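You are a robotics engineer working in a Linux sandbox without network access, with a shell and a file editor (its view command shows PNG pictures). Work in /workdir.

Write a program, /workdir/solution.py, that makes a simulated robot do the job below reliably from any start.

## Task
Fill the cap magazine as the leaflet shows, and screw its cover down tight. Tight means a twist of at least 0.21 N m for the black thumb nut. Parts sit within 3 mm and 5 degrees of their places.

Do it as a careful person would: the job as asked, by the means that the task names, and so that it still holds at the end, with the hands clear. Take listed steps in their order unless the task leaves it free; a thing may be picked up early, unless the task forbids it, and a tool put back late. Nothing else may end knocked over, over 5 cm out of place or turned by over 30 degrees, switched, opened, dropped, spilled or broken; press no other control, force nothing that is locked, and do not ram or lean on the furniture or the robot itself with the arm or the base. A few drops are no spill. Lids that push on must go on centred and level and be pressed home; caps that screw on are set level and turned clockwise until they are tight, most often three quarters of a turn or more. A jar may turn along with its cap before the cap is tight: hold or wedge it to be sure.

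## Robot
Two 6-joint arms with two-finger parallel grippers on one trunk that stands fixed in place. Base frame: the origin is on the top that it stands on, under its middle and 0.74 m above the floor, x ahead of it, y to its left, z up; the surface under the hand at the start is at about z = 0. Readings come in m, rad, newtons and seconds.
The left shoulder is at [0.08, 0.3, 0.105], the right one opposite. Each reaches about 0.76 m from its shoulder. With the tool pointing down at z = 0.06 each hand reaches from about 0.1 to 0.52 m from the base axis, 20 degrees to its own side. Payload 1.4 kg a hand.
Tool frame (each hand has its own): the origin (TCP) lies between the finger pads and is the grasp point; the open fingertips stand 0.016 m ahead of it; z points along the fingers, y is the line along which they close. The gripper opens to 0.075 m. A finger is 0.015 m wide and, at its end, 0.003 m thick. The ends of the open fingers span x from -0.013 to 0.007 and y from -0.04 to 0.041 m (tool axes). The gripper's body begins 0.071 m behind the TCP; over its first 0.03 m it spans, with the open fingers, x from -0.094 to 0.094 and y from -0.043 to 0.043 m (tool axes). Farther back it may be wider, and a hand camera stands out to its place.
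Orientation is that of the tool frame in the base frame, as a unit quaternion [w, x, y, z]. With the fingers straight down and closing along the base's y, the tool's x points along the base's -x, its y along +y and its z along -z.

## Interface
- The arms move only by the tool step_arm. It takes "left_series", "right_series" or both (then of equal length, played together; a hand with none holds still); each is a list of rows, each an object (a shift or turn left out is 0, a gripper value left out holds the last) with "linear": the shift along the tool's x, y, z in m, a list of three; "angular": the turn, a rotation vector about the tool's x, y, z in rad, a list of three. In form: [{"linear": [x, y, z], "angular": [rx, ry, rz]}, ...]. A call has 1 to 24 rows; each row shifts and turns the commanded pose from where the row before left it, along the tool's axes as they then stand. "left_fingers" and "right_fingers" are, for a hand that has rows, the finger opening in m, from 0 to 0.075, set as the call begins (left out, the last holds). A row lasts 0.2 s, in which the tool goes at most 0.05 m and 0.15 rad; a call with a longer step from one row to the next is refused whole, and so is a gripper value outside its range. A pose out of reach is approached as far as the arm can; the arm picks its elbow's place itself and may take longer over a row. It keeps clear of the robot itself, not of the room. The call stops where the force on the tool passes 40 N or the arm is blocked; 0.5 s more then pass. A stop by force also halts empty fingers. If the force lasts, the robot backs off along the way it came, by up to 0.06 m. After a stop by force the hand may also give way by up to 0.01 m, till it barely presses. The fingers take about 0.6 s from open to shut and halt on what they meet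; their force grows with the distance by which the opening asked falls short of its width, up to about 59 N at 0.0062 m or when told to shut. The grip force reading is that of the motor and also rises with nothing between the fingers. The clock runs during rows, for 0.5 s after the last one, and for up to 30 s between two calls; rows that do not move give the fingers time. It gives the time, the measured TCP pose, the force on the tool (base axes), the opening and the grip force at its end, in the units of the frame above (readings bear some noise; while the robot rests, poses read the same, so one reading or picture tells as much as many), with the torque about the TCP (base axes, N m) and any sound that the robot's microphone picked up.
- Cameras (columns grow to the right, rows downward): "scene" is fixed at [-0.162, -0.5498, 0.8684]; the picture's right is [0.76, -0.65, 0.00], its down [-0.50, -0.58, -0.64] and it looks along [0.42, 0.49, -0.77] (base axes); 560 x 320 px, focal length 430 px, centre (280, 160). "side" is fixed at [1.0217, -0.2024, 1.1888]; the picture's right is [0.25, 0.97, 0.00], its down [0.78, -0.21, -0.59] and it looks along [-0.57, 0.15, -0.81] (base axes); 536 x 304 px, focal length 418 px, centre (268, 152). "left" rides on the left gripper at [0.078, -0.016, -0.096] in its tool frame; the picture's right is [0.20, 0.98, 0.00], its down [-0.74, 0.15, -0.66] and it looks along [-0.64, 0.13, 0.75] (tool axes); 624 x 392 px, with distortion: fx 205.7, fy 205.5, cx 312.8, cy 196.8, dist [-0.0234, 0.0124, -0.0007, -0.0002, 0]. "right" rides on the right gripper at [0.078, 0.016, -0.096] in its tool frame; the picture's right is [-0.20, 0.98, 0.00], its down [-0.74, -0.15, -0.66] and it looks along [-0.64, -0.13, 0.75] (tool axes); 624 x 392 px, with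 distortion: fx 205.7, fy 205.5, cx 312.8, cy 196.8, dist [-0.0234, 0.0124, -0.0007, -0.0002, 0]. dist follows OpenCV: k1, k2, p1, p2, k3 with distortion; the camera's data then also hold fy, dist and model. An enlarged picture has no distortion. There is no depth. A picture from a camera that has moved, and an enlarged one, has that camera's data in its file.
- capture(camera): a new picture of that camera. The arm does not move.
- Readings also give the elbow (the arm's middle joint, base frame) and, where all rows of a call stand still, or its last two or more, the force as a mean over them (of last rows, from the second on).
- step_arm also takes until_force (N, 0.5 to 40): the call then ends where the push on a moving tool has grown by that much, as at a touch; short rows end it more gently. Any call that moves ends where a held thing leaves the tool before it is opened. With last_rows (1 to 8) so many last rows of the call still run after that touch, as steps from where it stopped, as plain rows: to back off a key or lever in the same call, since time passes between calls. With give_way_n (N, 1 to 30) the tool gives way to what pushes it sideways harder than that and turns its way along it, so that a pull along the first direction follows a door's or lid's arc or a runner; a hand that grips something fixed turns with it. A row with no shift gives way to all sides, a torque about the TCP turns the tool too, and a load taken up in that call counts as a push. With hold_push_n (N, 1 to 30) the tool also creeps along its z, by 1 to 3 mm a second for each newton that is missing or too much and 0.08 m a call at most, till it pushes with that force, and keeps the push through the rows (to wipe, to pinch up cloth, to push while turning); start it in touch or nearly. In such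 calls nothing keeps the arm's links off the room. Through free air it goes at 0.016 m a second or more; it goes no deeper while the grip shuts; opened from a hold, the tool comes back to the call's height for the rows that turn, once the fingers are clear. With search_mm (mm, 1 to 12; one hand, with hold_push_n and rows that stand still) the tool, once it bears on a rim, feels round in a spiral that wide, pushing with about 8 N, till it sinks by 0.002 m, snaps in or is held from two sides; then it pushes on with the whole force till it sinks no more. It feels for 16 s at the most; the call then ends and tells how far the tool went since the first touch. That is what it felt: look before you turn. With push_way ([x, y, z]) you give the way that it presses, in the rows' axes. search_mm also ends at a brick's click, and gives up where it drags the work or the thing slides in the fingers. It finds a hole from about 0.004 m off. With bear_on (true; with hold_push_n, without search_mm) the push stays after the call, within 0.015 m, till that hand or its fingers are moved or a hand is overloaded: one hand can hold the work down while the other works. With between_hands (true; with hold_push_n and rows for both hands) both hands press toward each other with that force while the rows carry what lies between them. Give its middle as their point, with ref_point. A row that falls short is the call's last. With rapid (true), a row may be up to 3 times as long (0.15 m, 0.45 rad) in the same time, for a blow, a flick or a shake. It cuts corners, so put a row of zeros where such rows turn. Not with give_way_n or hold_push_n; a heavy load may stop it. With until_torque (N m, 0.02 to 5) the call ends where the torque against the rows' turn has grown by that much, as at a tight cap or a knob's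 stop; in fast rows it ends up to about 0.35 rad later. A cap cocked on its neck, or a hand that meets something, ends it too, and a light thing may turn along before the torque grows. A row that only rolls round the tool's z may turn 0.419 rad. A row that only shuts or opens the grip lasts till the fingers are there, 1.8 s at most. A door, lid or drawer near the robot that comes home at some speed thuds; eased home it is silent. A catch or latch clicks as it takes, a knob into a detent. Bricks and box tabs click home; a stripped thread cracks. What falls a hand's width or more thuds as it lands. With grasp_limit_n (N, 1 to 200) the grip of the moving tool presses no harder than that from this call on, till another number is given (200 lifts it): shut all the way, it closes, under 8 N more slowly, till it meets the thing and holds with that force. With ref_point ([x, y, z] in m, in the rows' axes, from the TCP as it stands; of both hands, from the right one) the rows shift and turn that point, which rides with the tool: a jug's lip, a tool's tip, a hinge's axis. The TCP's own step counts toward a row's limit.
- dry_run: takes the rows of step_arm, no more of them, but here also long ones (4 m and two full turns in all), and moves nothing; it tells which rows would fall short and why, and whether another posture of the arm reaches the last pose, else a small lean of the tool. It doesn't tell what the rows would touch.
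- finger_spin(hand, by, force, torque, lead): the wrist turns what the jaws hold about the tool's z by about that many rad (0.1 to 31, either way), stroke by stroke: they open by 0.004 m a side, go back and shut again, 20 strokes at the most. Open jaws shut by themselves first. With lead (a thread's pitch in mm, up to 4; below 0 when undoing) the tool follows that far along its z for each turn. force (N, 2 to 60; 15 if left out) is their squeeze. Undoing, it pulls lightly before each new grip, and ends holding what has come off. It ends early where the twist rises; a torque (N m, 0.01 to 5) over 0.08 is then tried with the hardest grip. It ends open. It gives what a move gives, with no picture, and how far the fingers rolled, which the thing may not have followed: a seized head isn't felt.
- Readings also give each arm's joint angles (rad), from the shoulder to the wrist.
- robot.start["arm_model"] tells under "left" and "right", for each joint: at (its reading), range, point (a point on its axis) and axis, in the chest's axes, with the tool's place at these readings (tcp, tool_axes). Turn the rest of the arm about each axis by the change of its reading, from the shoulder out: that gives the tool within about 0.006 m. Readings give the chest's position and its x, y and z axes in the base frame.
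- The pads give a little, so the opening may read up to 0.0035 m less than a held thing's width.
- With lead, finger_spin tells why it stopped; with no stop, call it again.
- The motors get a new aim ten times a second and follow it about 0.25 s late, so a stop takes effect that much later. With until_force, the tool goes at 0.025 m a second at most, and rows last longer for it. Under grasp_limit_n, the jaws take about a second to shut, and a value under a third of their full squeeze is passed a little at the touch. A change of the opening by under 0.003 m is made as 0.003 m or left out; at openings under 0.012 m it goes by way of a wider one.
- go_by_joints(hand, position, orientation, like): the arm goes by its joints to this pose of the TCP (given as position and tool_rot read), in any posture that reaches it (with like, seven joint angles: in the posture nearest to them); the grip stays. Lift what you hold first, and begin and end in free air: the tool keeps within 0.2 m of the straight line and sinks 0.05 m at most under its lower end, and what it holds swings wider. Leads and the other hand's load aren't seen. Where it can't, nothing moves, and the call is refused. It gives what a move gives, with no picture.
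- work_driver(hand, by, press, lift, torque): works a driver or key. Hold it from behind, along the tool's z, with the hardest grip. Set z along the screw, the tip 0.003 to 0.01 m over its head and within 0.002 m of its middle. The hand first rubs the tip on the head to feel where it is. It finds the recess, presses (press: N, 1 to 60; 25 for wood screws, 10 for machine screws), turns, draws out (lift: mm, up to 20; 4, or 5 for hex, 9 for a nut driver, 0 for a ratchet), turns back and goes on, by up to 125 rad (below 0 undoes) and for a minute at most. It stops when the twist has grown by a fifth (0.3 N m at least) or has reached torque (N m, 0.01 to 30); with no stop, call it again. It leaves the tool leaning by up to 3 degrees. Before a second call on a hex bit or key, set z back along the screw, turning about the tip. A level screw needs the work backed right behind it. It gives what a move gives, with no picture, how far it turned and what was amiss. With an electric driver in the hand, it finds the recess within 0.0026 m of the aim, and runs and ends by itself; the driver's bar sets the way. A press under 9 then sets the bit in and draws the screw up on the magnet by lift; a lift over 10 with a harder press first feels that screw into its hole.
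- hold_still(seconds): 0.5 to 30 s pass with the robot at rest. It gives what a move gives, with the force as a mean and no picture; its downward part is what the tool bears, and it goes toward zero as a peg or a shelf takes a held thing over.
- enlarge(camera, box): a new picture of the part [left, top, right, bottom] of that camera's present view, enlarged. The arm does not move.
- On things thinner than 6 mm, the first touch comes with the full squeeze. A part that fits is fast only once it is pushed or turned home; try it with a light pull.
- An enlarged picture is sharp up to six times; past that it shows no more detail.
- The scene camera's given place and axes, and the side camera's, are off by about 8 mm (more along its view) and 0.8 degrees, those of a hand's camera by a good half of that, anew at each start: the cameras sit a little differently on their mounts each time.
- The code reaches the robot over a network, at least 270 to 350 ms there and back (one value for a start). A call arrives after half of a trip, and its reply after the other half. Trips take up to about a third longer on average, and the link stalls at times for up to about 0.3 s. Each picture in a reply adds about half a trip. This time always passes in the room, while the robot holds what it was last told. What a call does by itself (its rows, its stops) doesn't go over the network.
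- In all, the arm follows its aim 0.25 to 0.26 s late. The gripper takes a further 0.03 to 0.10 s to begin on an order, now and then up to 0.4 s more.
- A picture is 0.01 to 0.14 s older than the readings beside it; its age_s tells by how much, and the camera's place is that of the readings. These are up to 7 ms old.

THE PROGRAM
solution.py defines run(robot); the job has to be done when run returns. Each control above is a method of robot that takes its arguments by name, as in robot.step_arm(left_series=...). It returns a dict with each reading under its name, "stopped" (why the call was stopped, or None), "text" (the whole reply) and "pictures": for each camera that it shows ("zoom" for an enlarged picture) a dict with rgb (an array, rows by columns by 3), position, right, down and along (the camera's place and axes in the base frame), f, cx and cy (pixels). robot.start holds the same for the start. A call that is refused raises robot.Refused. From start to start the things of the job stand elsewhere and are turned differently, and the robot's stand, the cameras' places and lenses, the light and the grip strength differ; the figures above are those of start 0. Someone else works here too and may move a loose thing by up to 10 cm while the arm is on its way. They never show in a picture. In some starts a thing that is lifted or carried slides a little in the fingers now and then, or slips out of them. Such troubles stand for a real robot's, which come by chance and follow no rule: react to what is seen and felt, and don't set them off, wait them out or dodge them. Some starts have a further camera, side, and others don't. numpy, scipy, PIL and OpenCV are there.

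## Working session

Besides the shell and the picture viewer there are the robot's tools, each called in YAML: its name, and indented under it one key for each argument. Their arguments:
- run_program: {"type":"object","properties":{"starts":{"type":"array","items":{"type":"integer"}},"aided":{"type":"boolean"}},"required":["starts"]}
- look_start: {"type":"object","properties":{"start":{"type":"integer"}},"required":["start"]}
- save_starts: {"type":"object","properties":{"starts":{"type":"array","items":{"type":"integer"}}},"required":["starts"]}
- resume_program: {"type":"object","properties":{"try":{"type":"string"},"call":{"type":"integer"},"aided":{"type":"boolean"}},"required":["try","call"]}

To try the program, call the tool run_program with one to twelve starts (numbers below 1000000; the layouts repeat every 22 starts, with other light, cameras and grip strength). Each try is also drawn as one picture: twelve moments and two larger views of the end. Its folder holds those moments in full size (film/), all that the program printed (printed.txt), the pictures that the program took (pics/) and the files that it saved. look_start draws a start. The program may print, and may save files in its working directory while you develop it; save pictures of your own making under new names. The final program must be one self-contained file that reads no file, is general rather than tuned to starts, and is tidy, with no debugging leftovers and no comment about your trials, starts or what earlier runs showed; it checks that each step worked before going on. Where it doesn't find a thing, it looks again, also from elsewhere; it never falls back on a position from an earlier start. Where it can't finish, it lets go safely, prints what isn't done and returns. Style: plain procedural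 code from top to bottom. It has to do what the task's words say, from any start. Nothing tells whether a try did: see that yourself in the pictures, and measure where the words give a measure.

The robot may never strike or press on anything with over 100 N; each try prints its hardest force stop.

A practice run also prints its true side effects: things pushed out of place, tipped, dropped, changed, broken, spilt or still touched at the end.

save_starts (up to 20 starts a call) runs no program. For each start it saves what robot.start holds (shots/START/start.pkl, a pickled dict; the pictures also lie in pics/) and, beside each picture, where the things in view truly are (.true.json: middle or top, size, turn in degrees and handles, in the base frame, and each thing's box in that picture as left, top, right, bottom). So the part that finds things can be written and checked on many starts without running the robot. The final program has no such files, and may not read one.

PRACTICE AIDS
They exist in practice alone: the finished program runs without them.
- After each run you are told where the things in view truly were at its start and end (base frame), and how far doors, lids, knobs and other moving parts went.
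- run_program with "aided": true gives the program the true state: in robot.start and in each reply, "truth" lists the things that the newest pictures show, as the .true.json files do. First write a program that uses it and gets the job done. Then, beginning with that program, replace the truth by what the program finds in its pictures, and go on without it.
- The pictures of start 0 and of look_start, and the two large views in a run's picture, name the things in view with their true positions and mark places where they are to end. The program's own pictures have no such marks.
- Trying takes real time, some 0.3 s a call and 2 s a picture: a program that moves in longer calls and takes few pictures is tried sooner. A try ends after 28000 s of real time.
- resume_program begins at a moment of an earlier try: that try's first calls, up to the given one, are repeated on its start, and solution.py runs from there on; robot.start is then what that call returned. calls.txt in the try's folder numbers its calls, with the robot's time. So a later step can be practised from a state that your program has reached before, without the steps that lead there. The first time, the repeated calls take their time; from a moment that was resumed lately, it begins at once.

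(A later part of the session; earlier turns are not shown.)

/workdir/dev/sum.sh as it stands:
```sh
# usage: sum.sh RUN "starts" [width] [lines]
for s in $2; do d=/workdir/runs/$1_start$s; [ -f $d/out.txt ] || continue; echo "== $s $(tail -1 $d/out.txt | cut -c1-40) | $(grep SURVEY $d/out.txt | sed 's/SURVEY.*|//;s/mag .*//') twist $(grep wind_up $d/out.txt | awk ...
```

run_program:
  starts: [23,34,38,1012,1014,1015,1017,1019,1021,1025]

```text
start 23: the program ran to its end; ended at 1217 s after 874 calls; force stops 0; side effects: none; picture: runs/030_start23/film.png
truly, at the start (base frame, m): blue drum middle [0.181, 0.193, 0.015], turned -162.0 degrees; domed weld cap middle [0.225, 0.299, 0.011], turned 21.0 degrees; domed weld cap middle [0.586, 0.302, 0.011], turned -163.0 degrees; domed weld cap middle [0.152, 0.088, 0.011], turned -30.0 degrees; domed weld cap middle [0.511, 0.207, 0.011], turned -179.0 degrees; domed weld cap middle [0.506, 0.338, 0.011], turned 121.0 degrees; green drum middle [0.218, -0.239, 0.015], turned -87.0 degrees; flat weld cap middle [0.297, -0.279, 0.011], turned 109.0 degrees; flat weld cap middle [0.149, -0.026, 0.011], turned -82.0 degrees; flat weld cap middle [0.382, -0.434, 0.011], turned -132.0 degrees; flat weld cap middle [0.447, -0.35, 0.011], turned 72.0 degrees; flat weld cap middle [0.1, 0.006, 0.011], turned -159.0 degrees; clear magazine cover middle [0.464, 0.017, 0.013], turned -82.0 degrees; black thumb nut middle [0.227, -0.371, 0.008], turned -93.0 degrees; black thumb nut middle [0.311, -0.374, 0.008], turned 63.0 degrees; leaflet middle [0.654, 0.0, 0.133], turned -92.0 degrees
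truly, at the end (base frame, m): blue drum middle [0.3, 0.062, 0.045], turned 126.0 degrees; domed weld cap middle [0.29, 0.03, 0.046], turned -72.0 degrees; domed weld cap middle [0.267, 0.062, 0.046], turned 151.0 degrees; domed weld cap middle [0.328, 0.082, 0.046], turned 25.0 degrees; domed weld cap middle [0.328, 0.042, 0.046], turned 154.0 degrees; domed weld cap middle [0.29, 0.094, 0.046], turned 73.0 degrees; green drum middle [0.3, -0.062, 0.045], turned -18.0 degrees; flat weld cap middle [0.328, -0.082, 0.046], turned 127.0 degrees; flat weld cap middle [0.29, -0.029, 0.046], turned -52.0 degrees; flat weld cap middle [0.267, -0.062, 0.046], turned 99.0 degrees; clear magazine cover middle [0.3, 0.001, 0.074], turned -90.0 degrees; black thumb nut middle [0.3, -0.062, 0.072], turned 52.0 degrees; black thumb nut middle [0.3, 0.062, 0.072], turned -134.0 degrees
The magazine is filled and its cover is screwed down tight.

start 34: the program ran to its end; ended at 394 s after 340 calls; force stops 0; side effects: none; picture: runs/030_start34/film.png
truly, at the start (base frame, m): blue drum middle [0.353, 0.371, 0.015], turned -70.0 degrees; domed weld cap middle [0.136, -0.115, 0.011], turned 97.0 degrees; domed weld cap middle [0.124, -0.054, 0.011], turned -5.0 degrees; domed weld cap middle [0.211, 0.179, 0.011], turned -170.0 degrees; domed weld cap middle [0.437, 0.098, 0.011], turned -155.0 degrees; green drum middle [0.01, -0.114, 0.015], turned 7.0 degrees; flat weld cap middle [0.177, -0.275, 0.011], turned 40.0 degrees; flat weld cap middle [0.263, -0.394, 0.011], turned -35.0 degrees; flat weld cap middle [0.438, -0.258, 0.011], turned 82.0 degrees; flat weld cap middle [0.484, -0.273, 0.011], turned 92.0 degrees; flat weld cap middle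 [0.207, -0.345, 0.011], turned -20.0 degrees; clear magazine cover middle [0.392, -0.05, 0.013], turned -100.0 degrees; black thumb nut middle [0.176, -0.415, 0.008], turned -167.0 degrees; black thumb nut middle [0.248, -0.264, 0.008], turned -95.0 degrees; leaflet middle [0.594, -0.003, 0.133], turned -86.0 degrees
truly, at the end (base frame, m): blue drum middle [0.25, 0.012, 0.045], turned -162.0 degrees; domed weld cap middle [0.136, -0.115, 0.011], turned 97.0 degrees; domed weld cap middle [0.124, -0.054, 0.011], turned -5.0 degrees; domed weld cap middle [0.437, 0.098, 0.011], turned -155.0 degrees; green drum middle [0.25, -0.112, 0.045], turned 126.0 degrees; flat weld cap middle [0.177, -0.275, 0.011], turned 40.0 degrees; flat weld cap middle [0.263, -0.394, 0.011], turned -35.0 degrees; flat weld cap middle [0.438, -0.258, 0.011], turned 82.0 degrees; flat weld cap middle [0.484, -0.273, 0.011], turned 92.0 degrees; flat weld cap middle [0.207, -0.345, 0.011], turned -20.0 degrees; clear magazine cover middle [0.392, -0.05, 0.013], turned -100.0 degrees; black thumb nut middle [0.176, -0.415, 0.008], turned -167.0 degrees; black thumb nut middle [0.248, -0.264, 0.008], turned -95.0 degrees
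truly, parts that move: gate bolt slides from 0 (shut) to 50 (open) mm: 0 at the start, 0 to 0 on the way, 0 at the end
Not done, still to be put in place: domed cap, domed cap, domed cap, domed cap, domed cap, flat cap, flat cap, flat cap, flat cap, flat cap, cover, thumb nut, thumb nut

start 38: the program ran to its end; ended at 747 s after 679 calls; force stops 0; side effects: none; picture: runs/030_start38/film.png
truly, at the start (base frame, m): blue drum middle [0.234, 0.363, 0.015], turned -161.0 degrees; domed weld cap middle [0.589, 0.453, 0.011], turned 19.0 degrees; domed weld cap middle [0.33, 0.275, 0.011], turned -109.0 degrees; domed weld cap middle [0.504, 0.407, 0.011], turned -119.0 degrees; domed weld cap middle [0.131, 0.168, 0.011], turned -114.0 degrees; domed weld cap middle [0.182, 0.139, 0.011], turned -102.0 degrees; green drum middle [0.139, -0.056, 0.015], turned 143.0 degrees; flat weld cap middle [0.438, -0.04, 0.011], turned -156.0 degrees; flat weld cap middle [0.297, -0.272, 0.011], turned -126.0 degrees; flat weld cap middle [0.266, -0.225, 0.011], turned -24.0 degrees; flat weld cap middle [0.501, -0.079, 0.011], turned -40.0 degrees; flat weld cap middle [0.368, 0.09, 0.011], turned 84.0 degrees; clear magazine cover middle [0.448, 0.103, 0.013], turned -92.0 degrees; black thumb nut middle [0.524, -0.219, 0.008], turned 115.0 degrees; black thumb nut middle [0.28, -0.342, 0.008], turned 66.0 degrees; leaflet middle [0.647, 0.11, 0.133], turned -85.0 degrees
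truly, at the end (base frame, m): blue drum middle [0.3, 0.162, 0.045], turned 127.0 degrees; domed weld cap middle [0.266, 0.161, 0.046], turned -37.0 degrees; domed weld cap middle [0.29, 0.129, 0.046], turned -155.0 degrees; domed weld cap middle [0.328, 0.142, 0.046], turned -154.0 degrees; domed weld cap middle [0.289, 0.194, 0.046], turned -135.0 degrees; domed weld cap middle [0.327, 0.182, 0.046], turned -49.0 degrees; green drum middle [0.3, 0.038, 0.045], turned -161.0 degrees; flat weld cap middle [0.289, 0.071, 0.046], turned -116.0 degrees; flat weld cap middle [0.266, 0.038, 0.046], turned -94.0 degrees; flat weld cap middle [0.328, 0.019, 0.046], turned 15.0 degrees; flat weld cap middle [0.29, 0.007, 0.046], turned -11.0 degrees; flat weld cap middle [0.368, 0.09, 0.011], turned 84.0 degrees; clear magazine cover middle [0.448, 0.103, 0.013], turned -92.0 degrees; black thumb nut middle [0.524, -0.219, 0.008], turned 115.0 degrees; black thumb nut middle [0.28, -0.342, 0.008], turned 66.0 degrees
Not done, still to be put in place: flat cap, cover, thumb nut, thumb nut

start 1012: the program ran to its end; ended at 560 s after 500 calls; force stops 0; side effects: none; picture: runs/030_start1012/film.png
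truly, at the start (base frame, m): blue drum middle [0.191, 0.221, 0.015], turned 70.0 degrees; domed weld cap middle [0.518, 0.323, 0.011], turned 180.0 degrees; domed weld cap middle [0.525, 0.225, 0.011], turned -154.0 degrees; domed weld cap middle [0.198, 0.128, 0.011], turned 166.0 degrees; domed weld cap middle [0.361, 0.38, 0.011], turned -142.0 degrees; domed weld cap middle [0.528, 0.076, 0.011], turned -11.0 degrees; green drum middle [0.135, -0.068, 0.015], turned -99.0 degrees; flat weld cap middle [0.286, -0.199, 0.011], turned 97.0 degrees; flat weld cap middle [0.377, -0.412, 0.011], turned -137.0 degrees; flat weld cap middle [0.524, -0.354, 0.011], turned 76.0 degrees; flat weld cap middle [0.168, -0.224, 0.011], turned -5.0 degrees; flat weld cap middle [0.149, -0.183, 0.011], turned -4.0 degrees; clear magazine cover middle [0.443, 0.005, 0.013], turned -89.0 degrees; black thumb nut middle [0.237, -0.383, 0.008], turned 175.0 degrees; black thumb nut middle [0.291, -0.269, 0.008], turned 102.0 degrees; leaflet middle [0.654, -0.025, 0.133], turned -90.0 degrees
truly, at the end (base frame, m): blue drum middle [0.3, 0.062, 0.045], turned 54.0 degrees; domed weld cap middle [0.327, 0.042, 0.046], turned 141.0 degrees; domed weld cap middle [0.265, 0.063, 0.046], turned 179.0 degrees; domed weld cap middle [0.327, 0.082, 0.046], turned 150.0 degrees; domed weld cap middle [0.29, 0.095, 0.046], turned 144.0 degrees; domed weld cap middle [0.288, 0.029, 0.046], turned -63.0 degrees; green drum middle [0.3, -0.062, 0.045], turned -162.0 degrees; flat weld cap middle [0.286, -0.199, 0.011], turned 97.0 degrees; flat weld cap middle [0.377, -0.412, 0.011], turned -137.0 degrees; flat weld cap middle [0.524, -0.354, 0.011], turned 76.0 degrees; flat weld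 cap middle [0.168, -0.224, 0.011], turned -5.0 degrees; flat weld cap middle [0.149, -0.183, 0.011], turned -4.0 degrees; clear magazine cover middle [0.443, 0.005, 0.013], turned -89.0 degrees; black thumb nut middle [0.237, -0.383, 0.008], turned 175.0 degrees; black thumb nut middle [0.291, -0.269, 0.008], turned 102.0 degrees
Not done, still to be put in place: domed cap, flat cap, flat cap, flat cap, flat cap, flat cap, cover, thumb nut, thumb nut

start 1014: the program ran to its end; ended at 1042 s after 837 calls; force stops 0; side effects: none; picture: runs/030_start1014/film.png
truly, at the start (base frame, m): blue drum middle [0.249, -0.007, 0.015], turned 0.0 degrees; domed weld cap middle [0.268, -0.101, 0.011], turned 118.0 degrees; domed weld cap middle [0.198, -0.151, 0.011], turned -78.0 degrees; domed weld cap middle [0.446, -0.167, 0.011], turned 108.0 degrees; domed weld cap middle [0.507, -0.025, 0.011], turned -12.0 degrees; domed weld cap middle [0.515, 0.07, 0.011], turned -75.0 degrees; green drum middle [0.287, -0.524, 0.015], turned -34.0 degrees; flat weld cap middle [0.162, -0.686, 0.011], turned 129.0 degrees; flat weld cap middle [0.131, -0.351, 0.011], turned 7.0 degrees; flat weld cap middle [0.093, -0.599, 0.011], turned 60.0 degrees; flat weld cap middle [0.156, -0.249, 0.011], turned 97.0 degrees; flat weld cap middle [0.494, -0.512, 0.011], turned -42.0 degrees; clear magazine cover middle [0.452, -0.312, 0.013], turned -90.0 degrees; black thumb nut middle [0.471, -0.678, 0.008], turned -100.0 degrees; black thumb nut middle [0.066, -0.472, 0.008], turned -134.0 degrees
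truly, at the end (base frame, m): blue drum middle [0.3, -0.238, 0.045], turned -18.0 degrees; domed weld cap middle [0.327, -0.258, 0.046], turned 88.0 degrees; domed weld cap middle [0.29, -0.271, 0.046], turned -65.0 degrees; domed weld cap middle [0.327, -0.218, 0.046], turned 98.0 degrees; domed weld cap middle [0.266, -0.238, 0.046], turned -30.0 degrees; domed weld cap middle [0.29, -0.206, 0.046], turned -110.0 degrees; green drum middle [0.3, -0.362, 0.045], turned -19.0 degrees; flat weld cap middle [0.327, -0.343, 0.046], turned -157.0 degrees; flat weld cap middle [0.29, -0.33, 0.046], turned -167.0 degrees; flat weld cap middle [0.289, -0.394, 0.046], turned 142.0 degrees; flat weld cap middle [0.266, -0.362, 0.046], turned 101.0 degrees; flat weld cap middle [0.327, -0.382, 0.046], turned -31.0 degrees; clear magazine cover middle [0.38, -0.31, 0.04], turned -89.0 degrees; black thumb nut middle [0.471, -0.678, 0.008], turned -100.0 degrees; black thumb nut middle [0.066, -0.472, 0.008], turned -134.0 degrees
Not done, still to be put in place: cover, thumb nut, thumb nut

start 1015: the program ran to its end; ended at 1907 s after 1274 calls; force stops 0; side effects: none; picture: runs/030_start1015/film.png
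truly, at the start (base frame, m): blue drum middle [0.238, -0.026, 0.015], turned -143.0 degrees; domed weld cap middle [0.559, 0.03, 0.011], turned -52.0 degrees; domed weld cap middle [0.494, -0.028, 0.011], turned -66.0 degrees; domed weld cap middle [0.495, -0.145, 0.011], turned 8.0 degrees; domed weld cap middle [0.434, 0.076, 0.011], turned -165.0 degrees; domed weld cap middle [0.11, -0.149, 0.011], turned -157.0 degrees; green drum middle [0.13, -0.44, 0.015], turned 29.0 degrees; flat weld cap middle [0.095, -0.679, 0.011], turned 47.0 degrees; flat weld cap middle [0.326, -0.603, 0.011], turned 111.0 degrees; flat weld cap middle [0.144, -0.631, 0.011], turned -28.0 degrees; flat weld cap middle [0.429, -0.676, 0.011], turned -86.0 degrees; flat weld cap middle [0.257, -0.601, 0.011], turned -117.0 degrees; clear magazine cover middle [0.428, -0.321, 0.013], turned -91.0 degrees; black thumb nut middle [0.283, -0.487, 0.008], turned -14.0 degrees; black thumb nut middle [0.261, -0.725, 0.008], turned -27.0 degrees; leaflet middle [0.641, -0.249, 0.133], turned -96.0 degrees
truly, at the end (base frame, m): blue drum middle [0.3, -0.238, 0.045], turned -161.0 degrees; domed weld cap middle [0.289, -0.206, 0.046], turned -81.0 degrees; domed weld cap middle [0.291, -0.27, 0.046], turned -10.0 degrees; domed weld cap middle [0.266, -0.238, 0.046], turned 3.0 degrees; domed weld cap middle [0.328, -0.217, 0.046], turned 163.0 degrees; domed weld cap middle [0.328, -0.257, 0.046], turned 64.0 degrees; green drum middle [0.3, -0.362, 0.045], turned 127.0 degrees; flat weld cap middle [0.327, -0.341, 0.046], turned 123.0 degrees; flat weld cap middle [0.266, -0.362, 0.046], turned 134.0 degrees; flat weld cap middle [0.288, -0.329, 0.046], turned 89.0 degrees; flat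 weld cap middle [0.328, -0.381, 0.046], turned -60.0 degrees; flat weld cap middle [0.289, -0.394, 0.046], turned -67.0 degrees; clear magazine cover middle [0.301, -0.299, 0.074], turned -90.0 degrees; black thumb nut middle [0.3, -0.238, 0.072], turned 109.0 degrees; black thumb nut middle [0.3, -0.362, 0.072], turned 90.0 degrees
The magazine is filled and its cover is screwed down tight.

start 1017: the program ran to its end; ended at 969 s after 776 calls; force stops 0; side effects: none; picture: runs/030_start1017/film.png
truly, at the start (base frame, m): blue drum middle [0.155, 0.172, 0.015], turned 111.0 degrees; domed weld cap middle [0.32, 0.255, 0.011], turned 124.0 degrees; domed weld cap middle [0.488, 0.44, 0.011], turned -106.0 degrees; domed weld cap middle [0.226, 0.31, 0.011], turned 158.0 degrees; domed weld cap middle [0.385, 0.47, 0.011], turned 137.0 degrees; domed weld cap middle [0.295, 0.446, 0.011], turned 85.0 degrees; green drum middle [0.123, -0.083, 0.015], turned -69.0 degrees; flat weld cap middle [0.145, 0.011, 0.011], turned 178.0 degrees; flat weld cap middle [0.192, -0.28, 0.011], turned -115.0 degrees; flat weld cap middle [0.515, -0.094, 0.011], turned -114.0 degrees; flat weld cap middle [0.297, -0.145, 0.011], turned -153.0 degrees; flat weld cap middle [0.496, -0.213, 0.011], turned 85.0 degrees; clear magazine cover middle [0.429, 0.09, 0.013], turned -88.0 degrees; black thumb nut middle [0.252, -0.24, 0.008], turned -53.0 degrees; black thumb nut middle [0.278, -0.084, 0.008], turned 97.0 degrees; leaflet middle [0.641, 0.127, 0.133], turned -91.0 degrees
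truly, at the end (base frame, m): blue drum middle [0.3, 0.162, 0.045], turned 125.0 degrees; domed weld cap middle [0.327, 0.142, 0.046], turned 180.0 degrees; domed weld cap middle [0.267, 0.162, 0.046], turned -155.0 degrees; domed weld cap middle [0.328, 0.182, 0.046], turned 114.0 degrees; domed weld cap middle [0.289, 0.13, 0.046], turned 41.0 degrees; green drum middle [0.3, 0.038, 0.045], turned -18.0 degrees; flat weld cap middle [0.145, 0.011, 0.011], turned 178.0 degrees; flat weld cap middle [0.266, 0.039, 0.046], turned 3.0 degrees; flat weld cap middle [0.359, -0.326, 0.008], turned 0.0 degrees; flat weld cap middle [0.297, -0.145, 0.011], turned -153.0 degrees; flat weld cap middle [0.29, 0.006, 0.046], turned 132.0 degrees; clear magazine cover middle [0.429, 0.09, 0.013], turned -88.0 degrees; black thumb nut middle [0.252, -0.24, 0.008], turned -53.0 degrees; black thumb nut middle [0.278, -0.084, 0.008], turned 97.0 degrees
The robot refused a call: row 5 steps farther than a row can; nothing moved
Not done, still to be put in place: flat cap, flat cap, flat cap, cover, thumb nut, thumb nut

start 1019: the program ran to its end; ended at 381 s after 351 calls; force stops 0; side effects: none; picture: runs/030_start1019/film.png
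truly, at the start (base frame, m): blue drum middle [0.217, 0.452, 0.015], turned 96.0 degrees; domed weld cap middle [0.145, 0.324, 0.011], turned -42.0 degrees; domed weld cap middle [0.526, 0.321, 0.011], turned 128.0 degrees; domed weld cap middle [0.457, 0.487, 0.011], turned 114.0 degrees; domed weld cap middle [0.074, 0.143, 0.011], turned 68.0 degrees; domed weld cap middle [0.322, 0.298, 0.011], turned 1.0 degrees; green drum middle [0.258, -0.134, 0.015], turned -97.0 degrees; flat weld cap middle [0.151, -0.183, 0.011], turned 101.0 degrees; flat weld cap middle [0.358, -0.257, 0.011], turned -34.0 degrees; flat weld cap middle [0.317, -0.333, 0.011], turned -112.0 degrees; flat weld cap middle [0.512, -0.051, 0.011], turned 167.0 degrees; flat weld cap middle [0.414, -0.049, 0.011], turned -124.0 degrees; clear magazine cover middle [0.449, 0.098, 0.013], turned -91.0 degrees; black thumb nut middle [0.139, 0.011, 0.008], turned -97.0 degrees; black thumb nut middle [0.152, -0.278, 0.008], turned -130.0 degrees; leaflet middle [0.648, 0.075, 0.133], turned -88.0 degrees
truly, at the end (base frame, m): blue drum middle [0.3, 0.162, 0.045], turned -19.0 degrees; domed weld cap middle [0.216, 0.425, 0.011], turned -161.0 degrees; domed weld cap middle [0.526, 0.321, 0.011], turned 128.0 degrees; domed weld cap middle [0.457, 0.487, 0.011], turned 114.0 degrees; domed weld cap middle [0.074, 0.143, 0.011], turned 68.0 degrees; domed weld cap middle [0.322, 0.298, 0.011], turned 1.0 degrees; green drum middle [0.3, 0.038, 0.045], turned -90.0 degrees; flat weld cap middle [0.151, -0.183, 0.011], turned 101.0 degrees; flat weld cap middle [0.358, -0.257, 0.011], turned -34.0 degrees; flat weld cap middle [0.317, -0.333, 0.011], turned -112.0 degrees; flat weld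 cap middle [0.512, -0.051, 0.011], turned 167.0 degrees; flat weld cap middle [0.414, -0.049, 0.011], turned -124.0 degrees; clear magazine cover middle [0.449, 0.098, 0.013], turned -91.0 degrees; black thumb nut middle [0.139, 0.011, 0.008], turned -97.0 degrees; black thumb nut middle [0.152, -0.278, 0.008], turned -130.0 degrees
The robot refused a call: row 8 steps farther than a row can; nothing moved
Not done, still to be put in place: domed cap, domed cap, domed cap, domed cap, domed cap, flat cap, flat cap, flat cap, flat cap, flat cap, cover, thumb nut, thumb nut

start 1021: the program ran to its end; ended at 951 s after 798 calls; force stops 0; side effects: none; picture: runs/030_start1021/film.png
truly, at the start (base frame, m): blue drum middle [0.061, 0.126, 0.015], turned -174.0 degrees; domed weld cap middle [0.498, 0.263, 0.011], turned 30.0 degrees; domed weld cap middle [0.378, 0.377, 0.011], turned 60.0 degrees; domed weld cap middle [0.194, 0.144, 0.011], turned 59.0 degrees; domed weld cap middle [0.157, 0.12, 0.011], turned 66.0 degrees; domed weld cap middle [0.489, 0.173, 0.011], turned -177.0 degrees; green drum middle [0.334, -0.402, 0.015], turned 149.0 degrees; flat weld cap middle [0.169, 0.019, 0.011], turned -26.0 degrees; flat weld cap middle [0.19, -0.113, 0.011], turned -11.0 degrees; flat weld cap middle [0.511, -0.36, 0.011], turned 12.0 degrees; flat weld cap middle [0.265, -0.2, 0.011], turned -94.0 degrees; flat weld cap middle [0.175, -0.071, 0.011], turned 28.0 degrees; clear magazine cover middle [0.452, -0.028, 0.013], turned -96.0 degrees; black thumb nut middle [0.129, -0.16, 0.008], turned -170.0 degrees; black thumb nut middle [0.307, -0.192, 0.008], turned -9.0 degrees; leaflet middle [0.644, -0.026, 0.133], turned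 -90.0 degrees
truly, at the end (base frame, m): blue drum middle [0.3, 0.062, 0.045], turned -162.0 degrees; domed weld cap middle [0.29, 0.095, 0.046], turned -14.0 degrees; domed weld cap middle [0.327, 0.042, 0.046], turned 7.0 degrees; domed weld cap middle [0.29, 0.03, 0.046], turned 46.0 degrees; domed weld cap middle [0.267, 0.062, 0.046], turned 52.0 degrees; domed weld cap middle [0.328, 0.082, 0.046], turned -143.0 degrees; green drum middle [0.3, -0.062, 0.045], turned -162.0 degrees; flat weld cap middle [0.267, -0.063, 0.046], turned 40.0 degrees; flat weld cap middle [0.29, -0.095, 0.046], turned -82.0 degrees; flat weld cap middle [0.328, -0.042, 0.046], turned 62.0 degrees; flat weld cap middle [0.29, -0.03, 0.046], turned -43.0 degrees; flat weld cap middle [0.237, -0.301, 0.008], turned -120.0 degrees; clear magazine cover middle [0.452, -0.028, 0.013], turned -96.0 degrees; black thumb nut middle [0.129, -0.16, 0.008], turned -170.0 degrees; black thumb nut middle [0.307, -0.192, 0.008], turned -9.0 degrees
Not done, still to be put in place: flat cap, cover, thumb nut, thumb nut

start 1025: the program ran to its end; ended at 521 s after 494 calls; force stops 0; side effects: none; picture: runs/030_start1025/film.png
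truly, at the start (base frame, m): blue drum middle [0.185, -0.108, 0.015], turned 93.0 degrees; domed weld cap middle [0.377, 0.074, 0.011], turned -148.0 degrees; domed weld cap middle [0.474, -0.149, 0.011], turned -139.0 degrees; domed weld cap middle [0.174, -0.232, 0.011], turned -65.0 degrees; domed weld cap middle [0.534, -0.005, 0.011], turned -1.0 degrees; domed weld cap middle [0.244, 0.026, 0.011], turned 126.0 degrees; green drum middle [0.299, -0.526, 0.015], turned -80.0 degrees; flat weld cap middle [0.098, -0.481, 0.011], turned -58.0 degrees; flat weld cap middle [0.166, -0.493, 0.011], turned 122.0 degrees; flat weld cap middle [0.133, -0.57, 0.011], turned 168.0 degrees; flat weld cap middle [0.158, -0.277, 0.011], turned -25.0 degrees; flat weld cap middle [0.522, -0.479, 0.011], turned 7.0 degrees; clear magazine cover middle [0.46, -0.311, 0.013], turned -92.0 degrees; black thumb nut middle [0.331, -0.63, 0.008], turned -77.0 degrees; black thumb nut middle [0.431, -0.669, 0.008], turned -164.0 degrees; leaflet middle [0.662, -0.283, 0.133], turned -88.0 degrees
truly, at the end (base frame, m): blue drum middle [0.3, -0.238, 0.045], turned 54.0 degrees; domed weld cap middle [0.328, -0.218, 0.046], turned -134.0 degrees; domed weld cap middle [0.405, -0.149, 0.008], turned 88.0 degrees; domed weld cap middle [0.328, -0.258, 0.046], turned -47.0 degrees; domed weld cap middle [0.362, -0.167, 0.008], turned -73.0 degrees; domed weld cap middle [0.266, -0.238, 0.046], turned 86.0 degrees; green drum middle [0.3, -0.362, 0.045], turned -18.0 degrees; flat weld cap middle [0.098, -0.481, 0.011], turned -58.0 degrees; flat weld cap middle [0.166, -0.493, 0.011], turned 122.0 degrees; flat weld cap middle [0.133, -0.57, 0.011], turned 168.0 degrees;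 flat weld cap middle [0.158, -0.277, 0.011], turned -25.0 degrees; flat weld cap middle [0.522, -0.479, 0.011], turned 7.0 degrees; clear magazine cover middle [0.46, -0.311, 0.013], turned -92.0 degrees; black thumb nut middle [0.331, -0.63, 0.008], turned -77.0 degrees; black thumb nut middle [0.431, -0.669, 0.008], turned -164.0 degrees
Not done, still to be put in place: domed cap, domed cap, flat cap, flat cap, flat cap, flat cap, flat cap, cover, thumb nut, thumb nut
```

```bash
cd /workdir && c() { sed 's/np.float64//g;s/array//g;s/  */ /g' | cut -c1-${1:-150}; }; for s in 34 38; do echo == $s; tail -22 runs/030_start$s/out.txt | grep -v CHECKP | c 140 | tail -14; done; for s in 1012 1014 1017 1019 1021 1025; do echo == $s; grep -E "INJECT|pick.*False|FIND|TIPPING|RELAY|SET DOWN|fallen.*-> \(|FELL|SEATED.*False|FAILED|FIT.*False|_home False" runs/030_start$s/out.txt | sed 's/lacking.*\[(/ /' | c 135 | tail -11; done
```

```text
== 34
[336 383] pick dome False open 32.3 left 0.16 36 [0.126 0.279]
[336 383] FIND AGAIN dome [0.145 0.268 0.057] lacking False [([0.436, 0.096]), ([ 0.117, -0.054]), ([0.207, 0.179]), ([ 0.129, -0.115]), ([0
[337 385] REACH left hand out of reach, approached as far as the arm can row 1 (row 1: the arm would meet the robot's body; short by 0.007 m
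[337 385] travel FAILED left (([-0.221, 0.095, 2.297, 1.378, -0.031, 0.015]), 0.032)
[337 385] pick dome False open 32.3 left 0.17 36 [0.126 0.279]
[337 385] FIND AGAIN dome [0.145 0.268 0.057] lacking False [([0.436, 0.096]), ([ 0.117, -0.054]), ([0.207, 0.179]), ([ 0.129, -0.115]), ([0
[338 387] REACH left hand out of reach, approached as far as the arm can row 1 (row 1: the arm would meet the robot's body; short by 0.007 m
[338 387] travel FAILED left (([-0.453, 0.092, 2.298, 1.377, 0.036, -0.081]), 0.032)
[338 387] pick dome False open 32.3 left 0.13 36 [0.126 0.279]
[338 387] FIND AGAIN dome [0.145 0.268 0.057] lacking False [([0.436, 0.096]), ([ 0.117, -0.054]), ([0.207, 0.179]), ([ 0.129, -0.115]), ([0
[339 390] REACH left hand out of reach, approached as far as the arm can row 1 (row 1: the arm would meet the robot's body; short by 0.007 m
[339 390] travel FAILED left (([-0.221, 0.095, 2.297, 1.378, -0.031, 0.015]), 0.032)
[339 390] pick dome False open 32.3 left 0.14 36 [0.126 0.279]
[339 390] FIT dome False 2
== 38
[661 725] match green share 0.89 d [-0.3 -0.1 -0.3 0.8 -1.1 -0.3]
[662 725] load flat ok=True share 0.97 p [ 4.3 -0.1 28.3] up [-0.272 0.001 -0.962] open 14.4
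[665 729] match green share 0.81 d [ 1.2 -0.7 -0.5 1.7 -1.3 -6.3]
[666 729] load flat ok=True share 1.00 p [ 4.3 -0.1 28.3] up [-0.273 0.001 -0.962] open 14.4
[668 732] line_up [-0.2 -0.2 12.1 -2.3 2.5 -0.7]
[672 737] steps [-0. -0.5 9.7] -0N [-0.5 -0.1 2.2] -0N [ 0.2 -0.6 0.5] 3N [ 0.2 -0.5 0.3] 6N
[672 737] push_home True [ 0.2 -0.5 0.3 2.6 -2. -1.4] F [2.3, 1.2, 5.8]
[677 742] match green share 0.83 d [ 1. -0.8 -0.2 1.4 0.3 3.9]
[678 742] match flat share 0.95 d [ 0.3 -0.3 0.5 0.6 0.6 -0.9]
[678 742] SEATED flat True
[678 742] FIT flat True 11
[678 742] spin [(0.5), (1.0)]
[678 742] TIPPING flat [ 0.357 -0.154 0.003] [0.793 0.018 0.61 ] None
[678 742] FIT flat False 11
== 1012
[335 351] INJECT False dome [0.289 0.064 0.085]
[340 356] fallen dome guess [0.164 0.072 0.011] -> (([0.164, 0.071, 0.012]), 0) share 1.0
[340 356] FIND AGAIN dome [0.286 0.068 0.113] lacking False [([0.532, 0.234]), ([0.206, 0.132]), ([0.366, 0.388]), ([0.523, 0.334]), ([
[457 501] INJECT False dome [0.298 0.035 0.071]
[470 518] fallen dome guess [0.338 0.013 0.011] -> (([0.309, 0.033, 0.044]), 24) share 0.83
[470 518] FIND AGAIN dome [0.297 0.038 0.097] lacking False [([0.206, 0.132]), ([0.31 , 0.028])]
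[470 518] TIPPING dome [0.31 0.028 0.033] [-0.085 0.393 0.916] None
[499 553] TIPPING dome [0.31 0.028 0.033] [-0.085 0.393 0.916] None
[499 553] FIT dome False 6
== 1014
[742 919] fallen flat guess [ 0.233 -0.57 0.008] -> (([ 0.233, -0.57 , 0.008]), 90) share 0.94
[756 942] SET DOWN [ 0.228 -0.511] True
[759 946] fallen flat guess [ 0.233 -0.517 0.011] -> (([ 0.231, -0.514, 0.012]), 0) share 0.96
[759 946] FIND AGAIN flat [ 0.223 -0.515 0.054] lacking False [([ 0.231, -0.514])]
[781 974] push_home False [ 1.6 -0.8 9.1 -1.5 -0.5 -0.9] F [2.5, -1.5, 7.3]
[792 986] push_home False [ 1.5 -1.2 9. -5.8 -14.8 -2.3] F [1.5, -0.8, 6.7]
[831 1032] INJECT False cover [ 0.327 -0.305 0.096]
[836 1037] fallen cover guess [ 0.31 -0.328 0.013] -> (([ 0.29 , -0.331, 0.033]), 16) share 0.64
[836 1037] FIND AGAIN cover [ 0.325 -0.306 0.122] lacking False [([ 0.293, -0.33 ])]
[836 1037] RELAY cover [ 0.293 -0.33 ] None
[836 1037] FIT cover False 12
== 1017
[638 780] fallen flat guess [ 0.325 -0.325 0.011] -> (([ 0.32 , -0.324, 0.012]), 0) share 0.85
[638 780] FIND AGAIN flat [ 0.319 -0.321 0.052] lacking False [([0.136, 0.012]), ([ 0.288, -0.146]), ([ 0.182, -0.28 ]), ([ 0.487, -0.2
[694 854] push_home False [ 0.1 1.4 9.4 11.1 -3.8 4.8] F [1.8, 2.7, 6.0]
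[711 874] push_home False [ 0.4 1.3 9.4 11.9 -11.8 6.7] F [1.5, 0.9, 5.0]
[744 914] INJECT False flat [ 0.32 -0.319 0.033]
[749 919] fallen flat guess [ 0.287 -0.304 0.011] -> (([ 0.286, -0.306, 0.012]), 180) share 0.78
[749 919] FIND AGAIN flat [ 0.317 -0.319 0.061] lacking False [([0.136, 0.012]), ([ 0.288, -0.146]), ([ 0.286, -0.306])]
[749 919] TIPPING flat [ 0.286 -0.306 0.023] [-0. 0. -1.] ('right', ([ 0.32 , -0.348, 0.012]), 100, (0.11))
[752 930] fallen flat guess [ 0.286 -0.306 0.012] -> (([ 0.287, -0.305, 0.012]), 180) share 0.76
[756 935] fallen flat guess [ 0.287 -0.305 0.012] -> (([ 0.287, -0.305, 0.012]), 180) share 0.75
[775 964] SET DOWN [ 0.35 -0.318] True
== 1019
[243 233] INJECT False blue [0.263 0.391 0.059]
[248 239] fallen blue guess [0.262 0.39 0.015] -> (([0.262, 0.391, 0.015]), 0) share 0.88
[248 239] FIND AGAIN blue [0.261 0.391 0.093] lacking False [([0.262, 0.391])]
[305 314] push_home False [ 0.4 1.4 31.4 13.4 -15.3 0.1] F [2.8, 2.2, 7.2]
[349 374] SET DOWN [0.23 0.42] True
== 1021
[712 838] FIND AGAIN flat [ 0.299 -0.275 0.05 ] lacking False [([ 0.181, -0.112]), ([ 0.257, -0.2 ]), ([ 0.313, -0.277])]
[712 838] TIPPING flat [ 0.313 -0.277 0.008] [-0.999 0.052 -0. ] ('right', ([ 0.302, -0.27 , 0.008]), 90, (0.33))
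[714 843] fallen flat guess [ 0.302 -0.277 0.008] -> (([ 0.304, -0.275, 0.008]), 90) share 0.9
[719 849] fallen flat guess [ 0.304 -0.275 0.008] -> (([ 0.304, -0.276, 0.008]), 90) share 0.89
[735 870] SET DOWN [ 0.239 -0.305] True
[739 872] fallen flat guess [ 0.363 -0.259 0.012] -> (([ 0.358, -0.261, 0.008]), 129) share 0.72
[739 872] FIND AGAIN flat [ 0.228 -0.299 0.054] lacking False [([ 0.181, -0.112]), ([ 0.257, -0.2 ]), ([ 0.367, -0.261])]
[739 872] TIPPING flat [ 0.367 -0.261 0.015] [-0.775 0.002 -0.632] None
[767 909] TIPPING flat [ 0.367 -0.261 0.015] [-0.775 0.002 -0.632] None
[797 944] TIPPING flat [ 0.367 -0.261 0.015] [-0.775 0.002 -0.632] None
[797 944] FIT flat False 11
== 1025
[450 463] fallen dome guess [ 0.309 -0.196 0.011] -> (([ 0.279, -0.2 , 0.056]), 1) share 0.98
[450 463] FIND AGAIN dome [ 0.279 -0.201 0.095] lacking False [([ 0.348, -0.173]), ([ 0.413, -0.152]), ([ 0.279, -0.2 ])]
[452 468] fallen dome guess [ 0.279 -0.2 0.056] -> (([ 0.279, -0.199, 0.056]), 1) share 0.99
[455 472] fallen dome guess [ 0.279 -0.199 0.056] -> (([ 0.279, -0.2 , 0.056]), 0) share 1.0
[463 483] travel FAILED right (([ 0.302, -0.179, 2.086, 1.096, -0.043, -0.112]), None)
[466 485] fallen dome guess [ 0.291 -0.23 0.011] -> (([ 0.267, -0.229, 0.053]), 2) share 0.99
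[466 485] FIND AGAIN dome [ 0.258 -0.238 0.097] lacking False [([ 0.348, -0.173]), ([ 0.413, -0.152]), ([ 0.267, -0.229])]
[468 489] fallen dome guess [ 0.267 -0.229 0.053] -> (([ 0.265, -0.228, 0.057]), 1) share 1.0
[493 516] TIPPING dome [ 0.348 -0.173 0.008] [ 0.96 0.28 -0. ] None
[493 516] TIPPING dome [ 0.413 -0.152 0.008] [-1. -0.004 -0. ] None
[493 516] FIT dome False 5
```

```bash
cd /workdir && for d in runs/02[3-9]_start* runs/030_start*; do [ -f $d/out.txt ] || continue; case $d in *028_*) continue;; esac; awk -v d=$(basename $d) '/ pick .* True/{k=$4;n++;t=$2} /INJECT/{inj=1} /held thing left/{ printf "%s %s#%d dt%d; ",d,k,n,$2-t} / pick .* False open [0-9]\./{printf "%s lift:%s#%d; ",d,$4,n+1}' $d/out.txt; done; echo; grep -c . /dev/null; grep -B3 -A3 "REACH" runs/030_start34/out.txt | sed 's/np.float64//g;s/array//g;s/  */ /g' | cut -c1-260 | head -14; tail -5 runs/030_start1019/out.txt | cut -c1-200; tail -3 runs/030_start1019/calls.txt | cut -c1-300
```

```text
024_start13 lift:flat#8; 024_start18 #0 dt260; 024_start18 lift:blue#1; 024_start18 #0 dt278; 024_start18 lift:blue#1; 024_start8 lift:dome#5; 024_start8 lift:dome#6; 027_start12 blue#1 dt2; 029_start19 lift:flat#9; 029_start19 flat#8 dt37; 029_start20 blue#1 dt3; 029_start20 blue#2 dt2; 030_start1014 lift:flat#16; 030_start1014 lift:flat#16; 030_start1014 lift:flat#16; 030_start1014 lift:flat#16; 030_start1014 lift:flat#16; 030_start1014 lift:flat#16; 030_start1014 lift:flat#16; 030_start1021 lift:flat#15; 030_start1025 dome#9 dt3; 030_start34 blue#1 dt3; 
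0
[327 357] SEATED green True
[327 357] FIT green True 2
[327 357] CHECKPOINT 2 327
[328 364] REACH left hand out of reach, approached as far as the arm can row 17 (row 17: the arm would meet the robot's body; short by 0.008 m and 0.035 rad)
[328 364] travel FAILED left (([-0.337, 0.096, 2.294, 1.378, 0.002, -0.033]), 0.032)
[328 364] pick dome False open 32.3 left 0.19 36 [0.126 0.279]
[328 364] FIND AGAIN dome [0.146 0.268 0.057] lacking False [([0.436, 0.096]), ([ 0.117, -0.054]), ([0.207, 0.179]), ([ 0.129, -0.115]), ([0.126, 0.279])]
[329 366] REACH left hand out of reach, approached as far as the arm can row 1 (row 1: the arm would meet the robot's body; short by 0.016 m and 0.07 rad)
[329 366] travel FAILED left (([-0.337, 0.096, 2.294, 1.378, 0.002, -0.033]), 0.032)
[329 366] pick dome False open 32.3 left 0.17 36 [0.126 0.279]
[329 366] FIND AGAIN dome [0.146 0.268 0.057] lacking False [([0.436, 0.096]), ([ 0.117, -0.054]), ([0.207, 0.179]), ([ 0.129, -0.115]), ([0.126, 0.279])]
[330 368] REACH left hand out of reach, approached as far as the arm can row 1 (row 1: the arm would meet the robot's body; short by 0.015 m and 0.07 rad)
[330 368] travel FAILED left (([-0.337, 0.096, 2.294, 1.378, 0.002, -0.033]), 0.032)
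[330 368] pick dome False open 32.3 left 0.17 36 [0.126 0.279]
[338 356] pick dome True open 14.4 left 0.3 16 [0.159 0.322]
[341 363]   load dome ok=True share 1.00 p [-4.   0.  27.9] up [ 0.264  0.01  -0.965] open 14.4
[345 369]    steps [-0.4 0.3 1.2] 2N [ 0.6 0.7 -0.7] 5N [ 1.8 4.6 -1. ] 8N
[345 369] push_home True [ 1.8  4.6 -1.  27.2 -2.7 -5.1] F [-0.3, -2.1, 7.8]
[349 374] SET DOWN [0.23 0.42] True
348 374.2 s step_arm
349 379.9 s step_arm
350 380.9 s step_arm
```

```bash
cd /workdir && c() { sed 's/np.float64//g;s/array//g;s/  */ /g' | cut -c1-${1:-150}; }; awk -F'[][ ]' '$2>=618 && $2<=742' runs/030_start1014/out.txt | grep -E "INJECT|pick|TIPPING|fallen.*-> \(|SET" | c 130 | head -16; echo; for s in 1015; do grep -E "INJECT|pick.*False|TIPPING|RELAY|SET DOWN|FELL|SEATED.*False|FAILED" runs/030_start$s/out.txt | c 120 | head -24; done; echo; grep -E "pick.*False|fallen" runs/030_start38/out.txt | c 120 | head -8
```

```text
[624 730] pick flat True open 14.3 right 0.75 16 [ 0.489 -0.517]
[652 764] pick flat True open 14.3 right 0.86 8 [ 0.157 -0.691]
[678 798] pick flat True open 14.3 right 0.82 8 [ 0.088 -0.604]
[679 801] INJECT False flat [ 0.204 -0.536 0.048]
[684 806] fallen flat guess [ 0.213 -0.51 0.011] -> (([ 0.208, -0.5 , 0.012]), 180) share 0.81
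[684 806] TIPPING flat [ 0.208 -0.5 0.023] [ 0. 0. -1.] ('right', ([ 0.151, -0.534, 0.012]), 100, (0.12))
[684 806] pick flat False open 0.0 right 0.12 140 [ 0.208 -0.5 ]
[684 806] TIPPING flat [ 0.208 -0.5 0.023] [ 0. 0. -1.] ('right', ([ 0.188, -0.514, 0.012]), 100, (0.11))
[684 806] pick flat False open 0.0 right 0.11 140 [ 0.208 -0.5 ]
[684 806] TIPPING flat [ 0.208 -0.5 0.023] [ 0. 0. -1.] ('right', ([ 0.128, -0.544, 0.012]), 100, (0.09))
[684 806] pick flat False open 0.0 right 0.09 140 [ 0.208 -0.5 ]
[684 806] TIPPING flat [ 0.208 -0.5 0.023] [ 0. 0. -1.] ('right', ([ 0.151, -0.534, 0.013]), 104, (0.08))
[684 806] pick flat False open 0.0 right 0.08 140 [ 0.208 -0.5 ]
[684 806] TIPPING flat [ 0.208 -0.5 0.023] [ 0. 0. -1.] ('right', ([ 0.159, -0.486, 0.012]), 100, (0.1))
[684 806] pick flat False open 0.0 right 0.1 140 [ 0.208 -0.5 ]
[684 806] TIPPING flat [ 0.208 -0.5 0.023] [ 0. 0. -1.] ('right', ([ 0.188, -0.514, 0.012]), 100, (0.1))

[363 398] INJECT False dome [0.42 0.065 0.035]
[387 443] INJECT False dome [ 0.434 -0.073 0.075]
[392 448] TIPPING dome [0.335 0.071 0.008] [ 0.271 -0.963 -0. ] ('right', ([0.297, 0.129, 0.008]), 90, (0.35))
[409 478] SET DOWN [0.416 0.13 ] True
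[414 490] TIPPING dome [0.416 0.134 0.008] [-0.501 -0.865 -0. ] ('right', ([0.417, 0.129, 0.008]), 90, (0.35))
[438 532] SET DOWN [0.42 0.156] True
[443 543] TIPPING dome [0.421 0.159 0.008] [-0.874 -0.485 -0. ] ('left', ([0.387, 0.081, 0.008]), 90, (0.35))
[468 580] SET DOWN [0.433 0.156] True
[471 583] TIPPING dome [0.434 0.157 0.008] [-0.947 0.32 -0. ] ('left', ([0.409, 0.237, 0.001]), 10, (0.43))
[482 601] INJECT False dome [0.434 0.157 0.036]
[484 604] SET DOWN [0.447 0.154] False
[487 607] TIPPING dome [0.434 0.158 0.008] [-0.959 0.282 0. ] ('left', ([0.449, 0.113, 0.008]), 90, (0.36))
[507 638] SET DOWN [0.387 0.081] True
[510 640] TIPPING dome [0.387 0.084 0.008] [-0.666 0.746 0. ] ('left', ([0.381, 0.153, 0.001]), 10, (0.34))
[532 676] SET DOWN [0.408 0.177] True
[544 696] travel FAILED left (([nan, nan, nan, nan, nan, nan]), None)
[554 710] SET DOWN [0.438 0.151] True
[675 871] INJECT False dome [ 0.294 -0.235 0.094]
[680 876] TIPPING dome [ 0.424 -0.191 0.008] [ 0.959 -0.284 -0. ] ('right', ([ 0.249, -0.086, 0.008]), 90, (0.13))
[703 914] SET DOWN [ 0.296 -0.036] True
[706 919] TIPPING dome [ 0.297 -0.037 0.008] [-0.701 0.713 0. ] ('left', ([ 0.236, -0.07 , 0.008]), 90, (0.34))
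[732 961] SET DOWN [ 0.237 -0.068] True
[736 969] TIPPING dome [ 0.236 -0.067 0.008] [-0.699 0.715 0. ] ('left', ([ 0.206, -0.1 , 0.008]), 90, (0.35))
[750 997] INJECT False dome [ 0.193 -0.03 0.039]

[513 520] pick flat False open 32.3 left 0.2 0 [0.364 0.098]
[516 522] fallen flat guess [0.317 0.177 0.011] -> None share 0.51
[517 522] fallen flat guess [0.358 0.207 0.011] -> None share 0.48
[518 522] fallen flat guess [ 0.405 -0.045 0.011] -> (([ 0.4 , -0.049, 0.014]), 135) share 0.71
[520 531] fallen flat guess [ 0.4 -0.049 0.014] -> None share 0.54
[520 531] pick flat False open 32.0 left 0.12 111 [ 0.4 -0.058]
[525 543] fallen flat guess [ 0.404 -0.056 0.011] -> (([ 0.399, -0.06 , 0.018]), 86) share 0.63
[529 557] fallen flat guess [ 0.399 -0.06 0.018] -> None share 0.61
```

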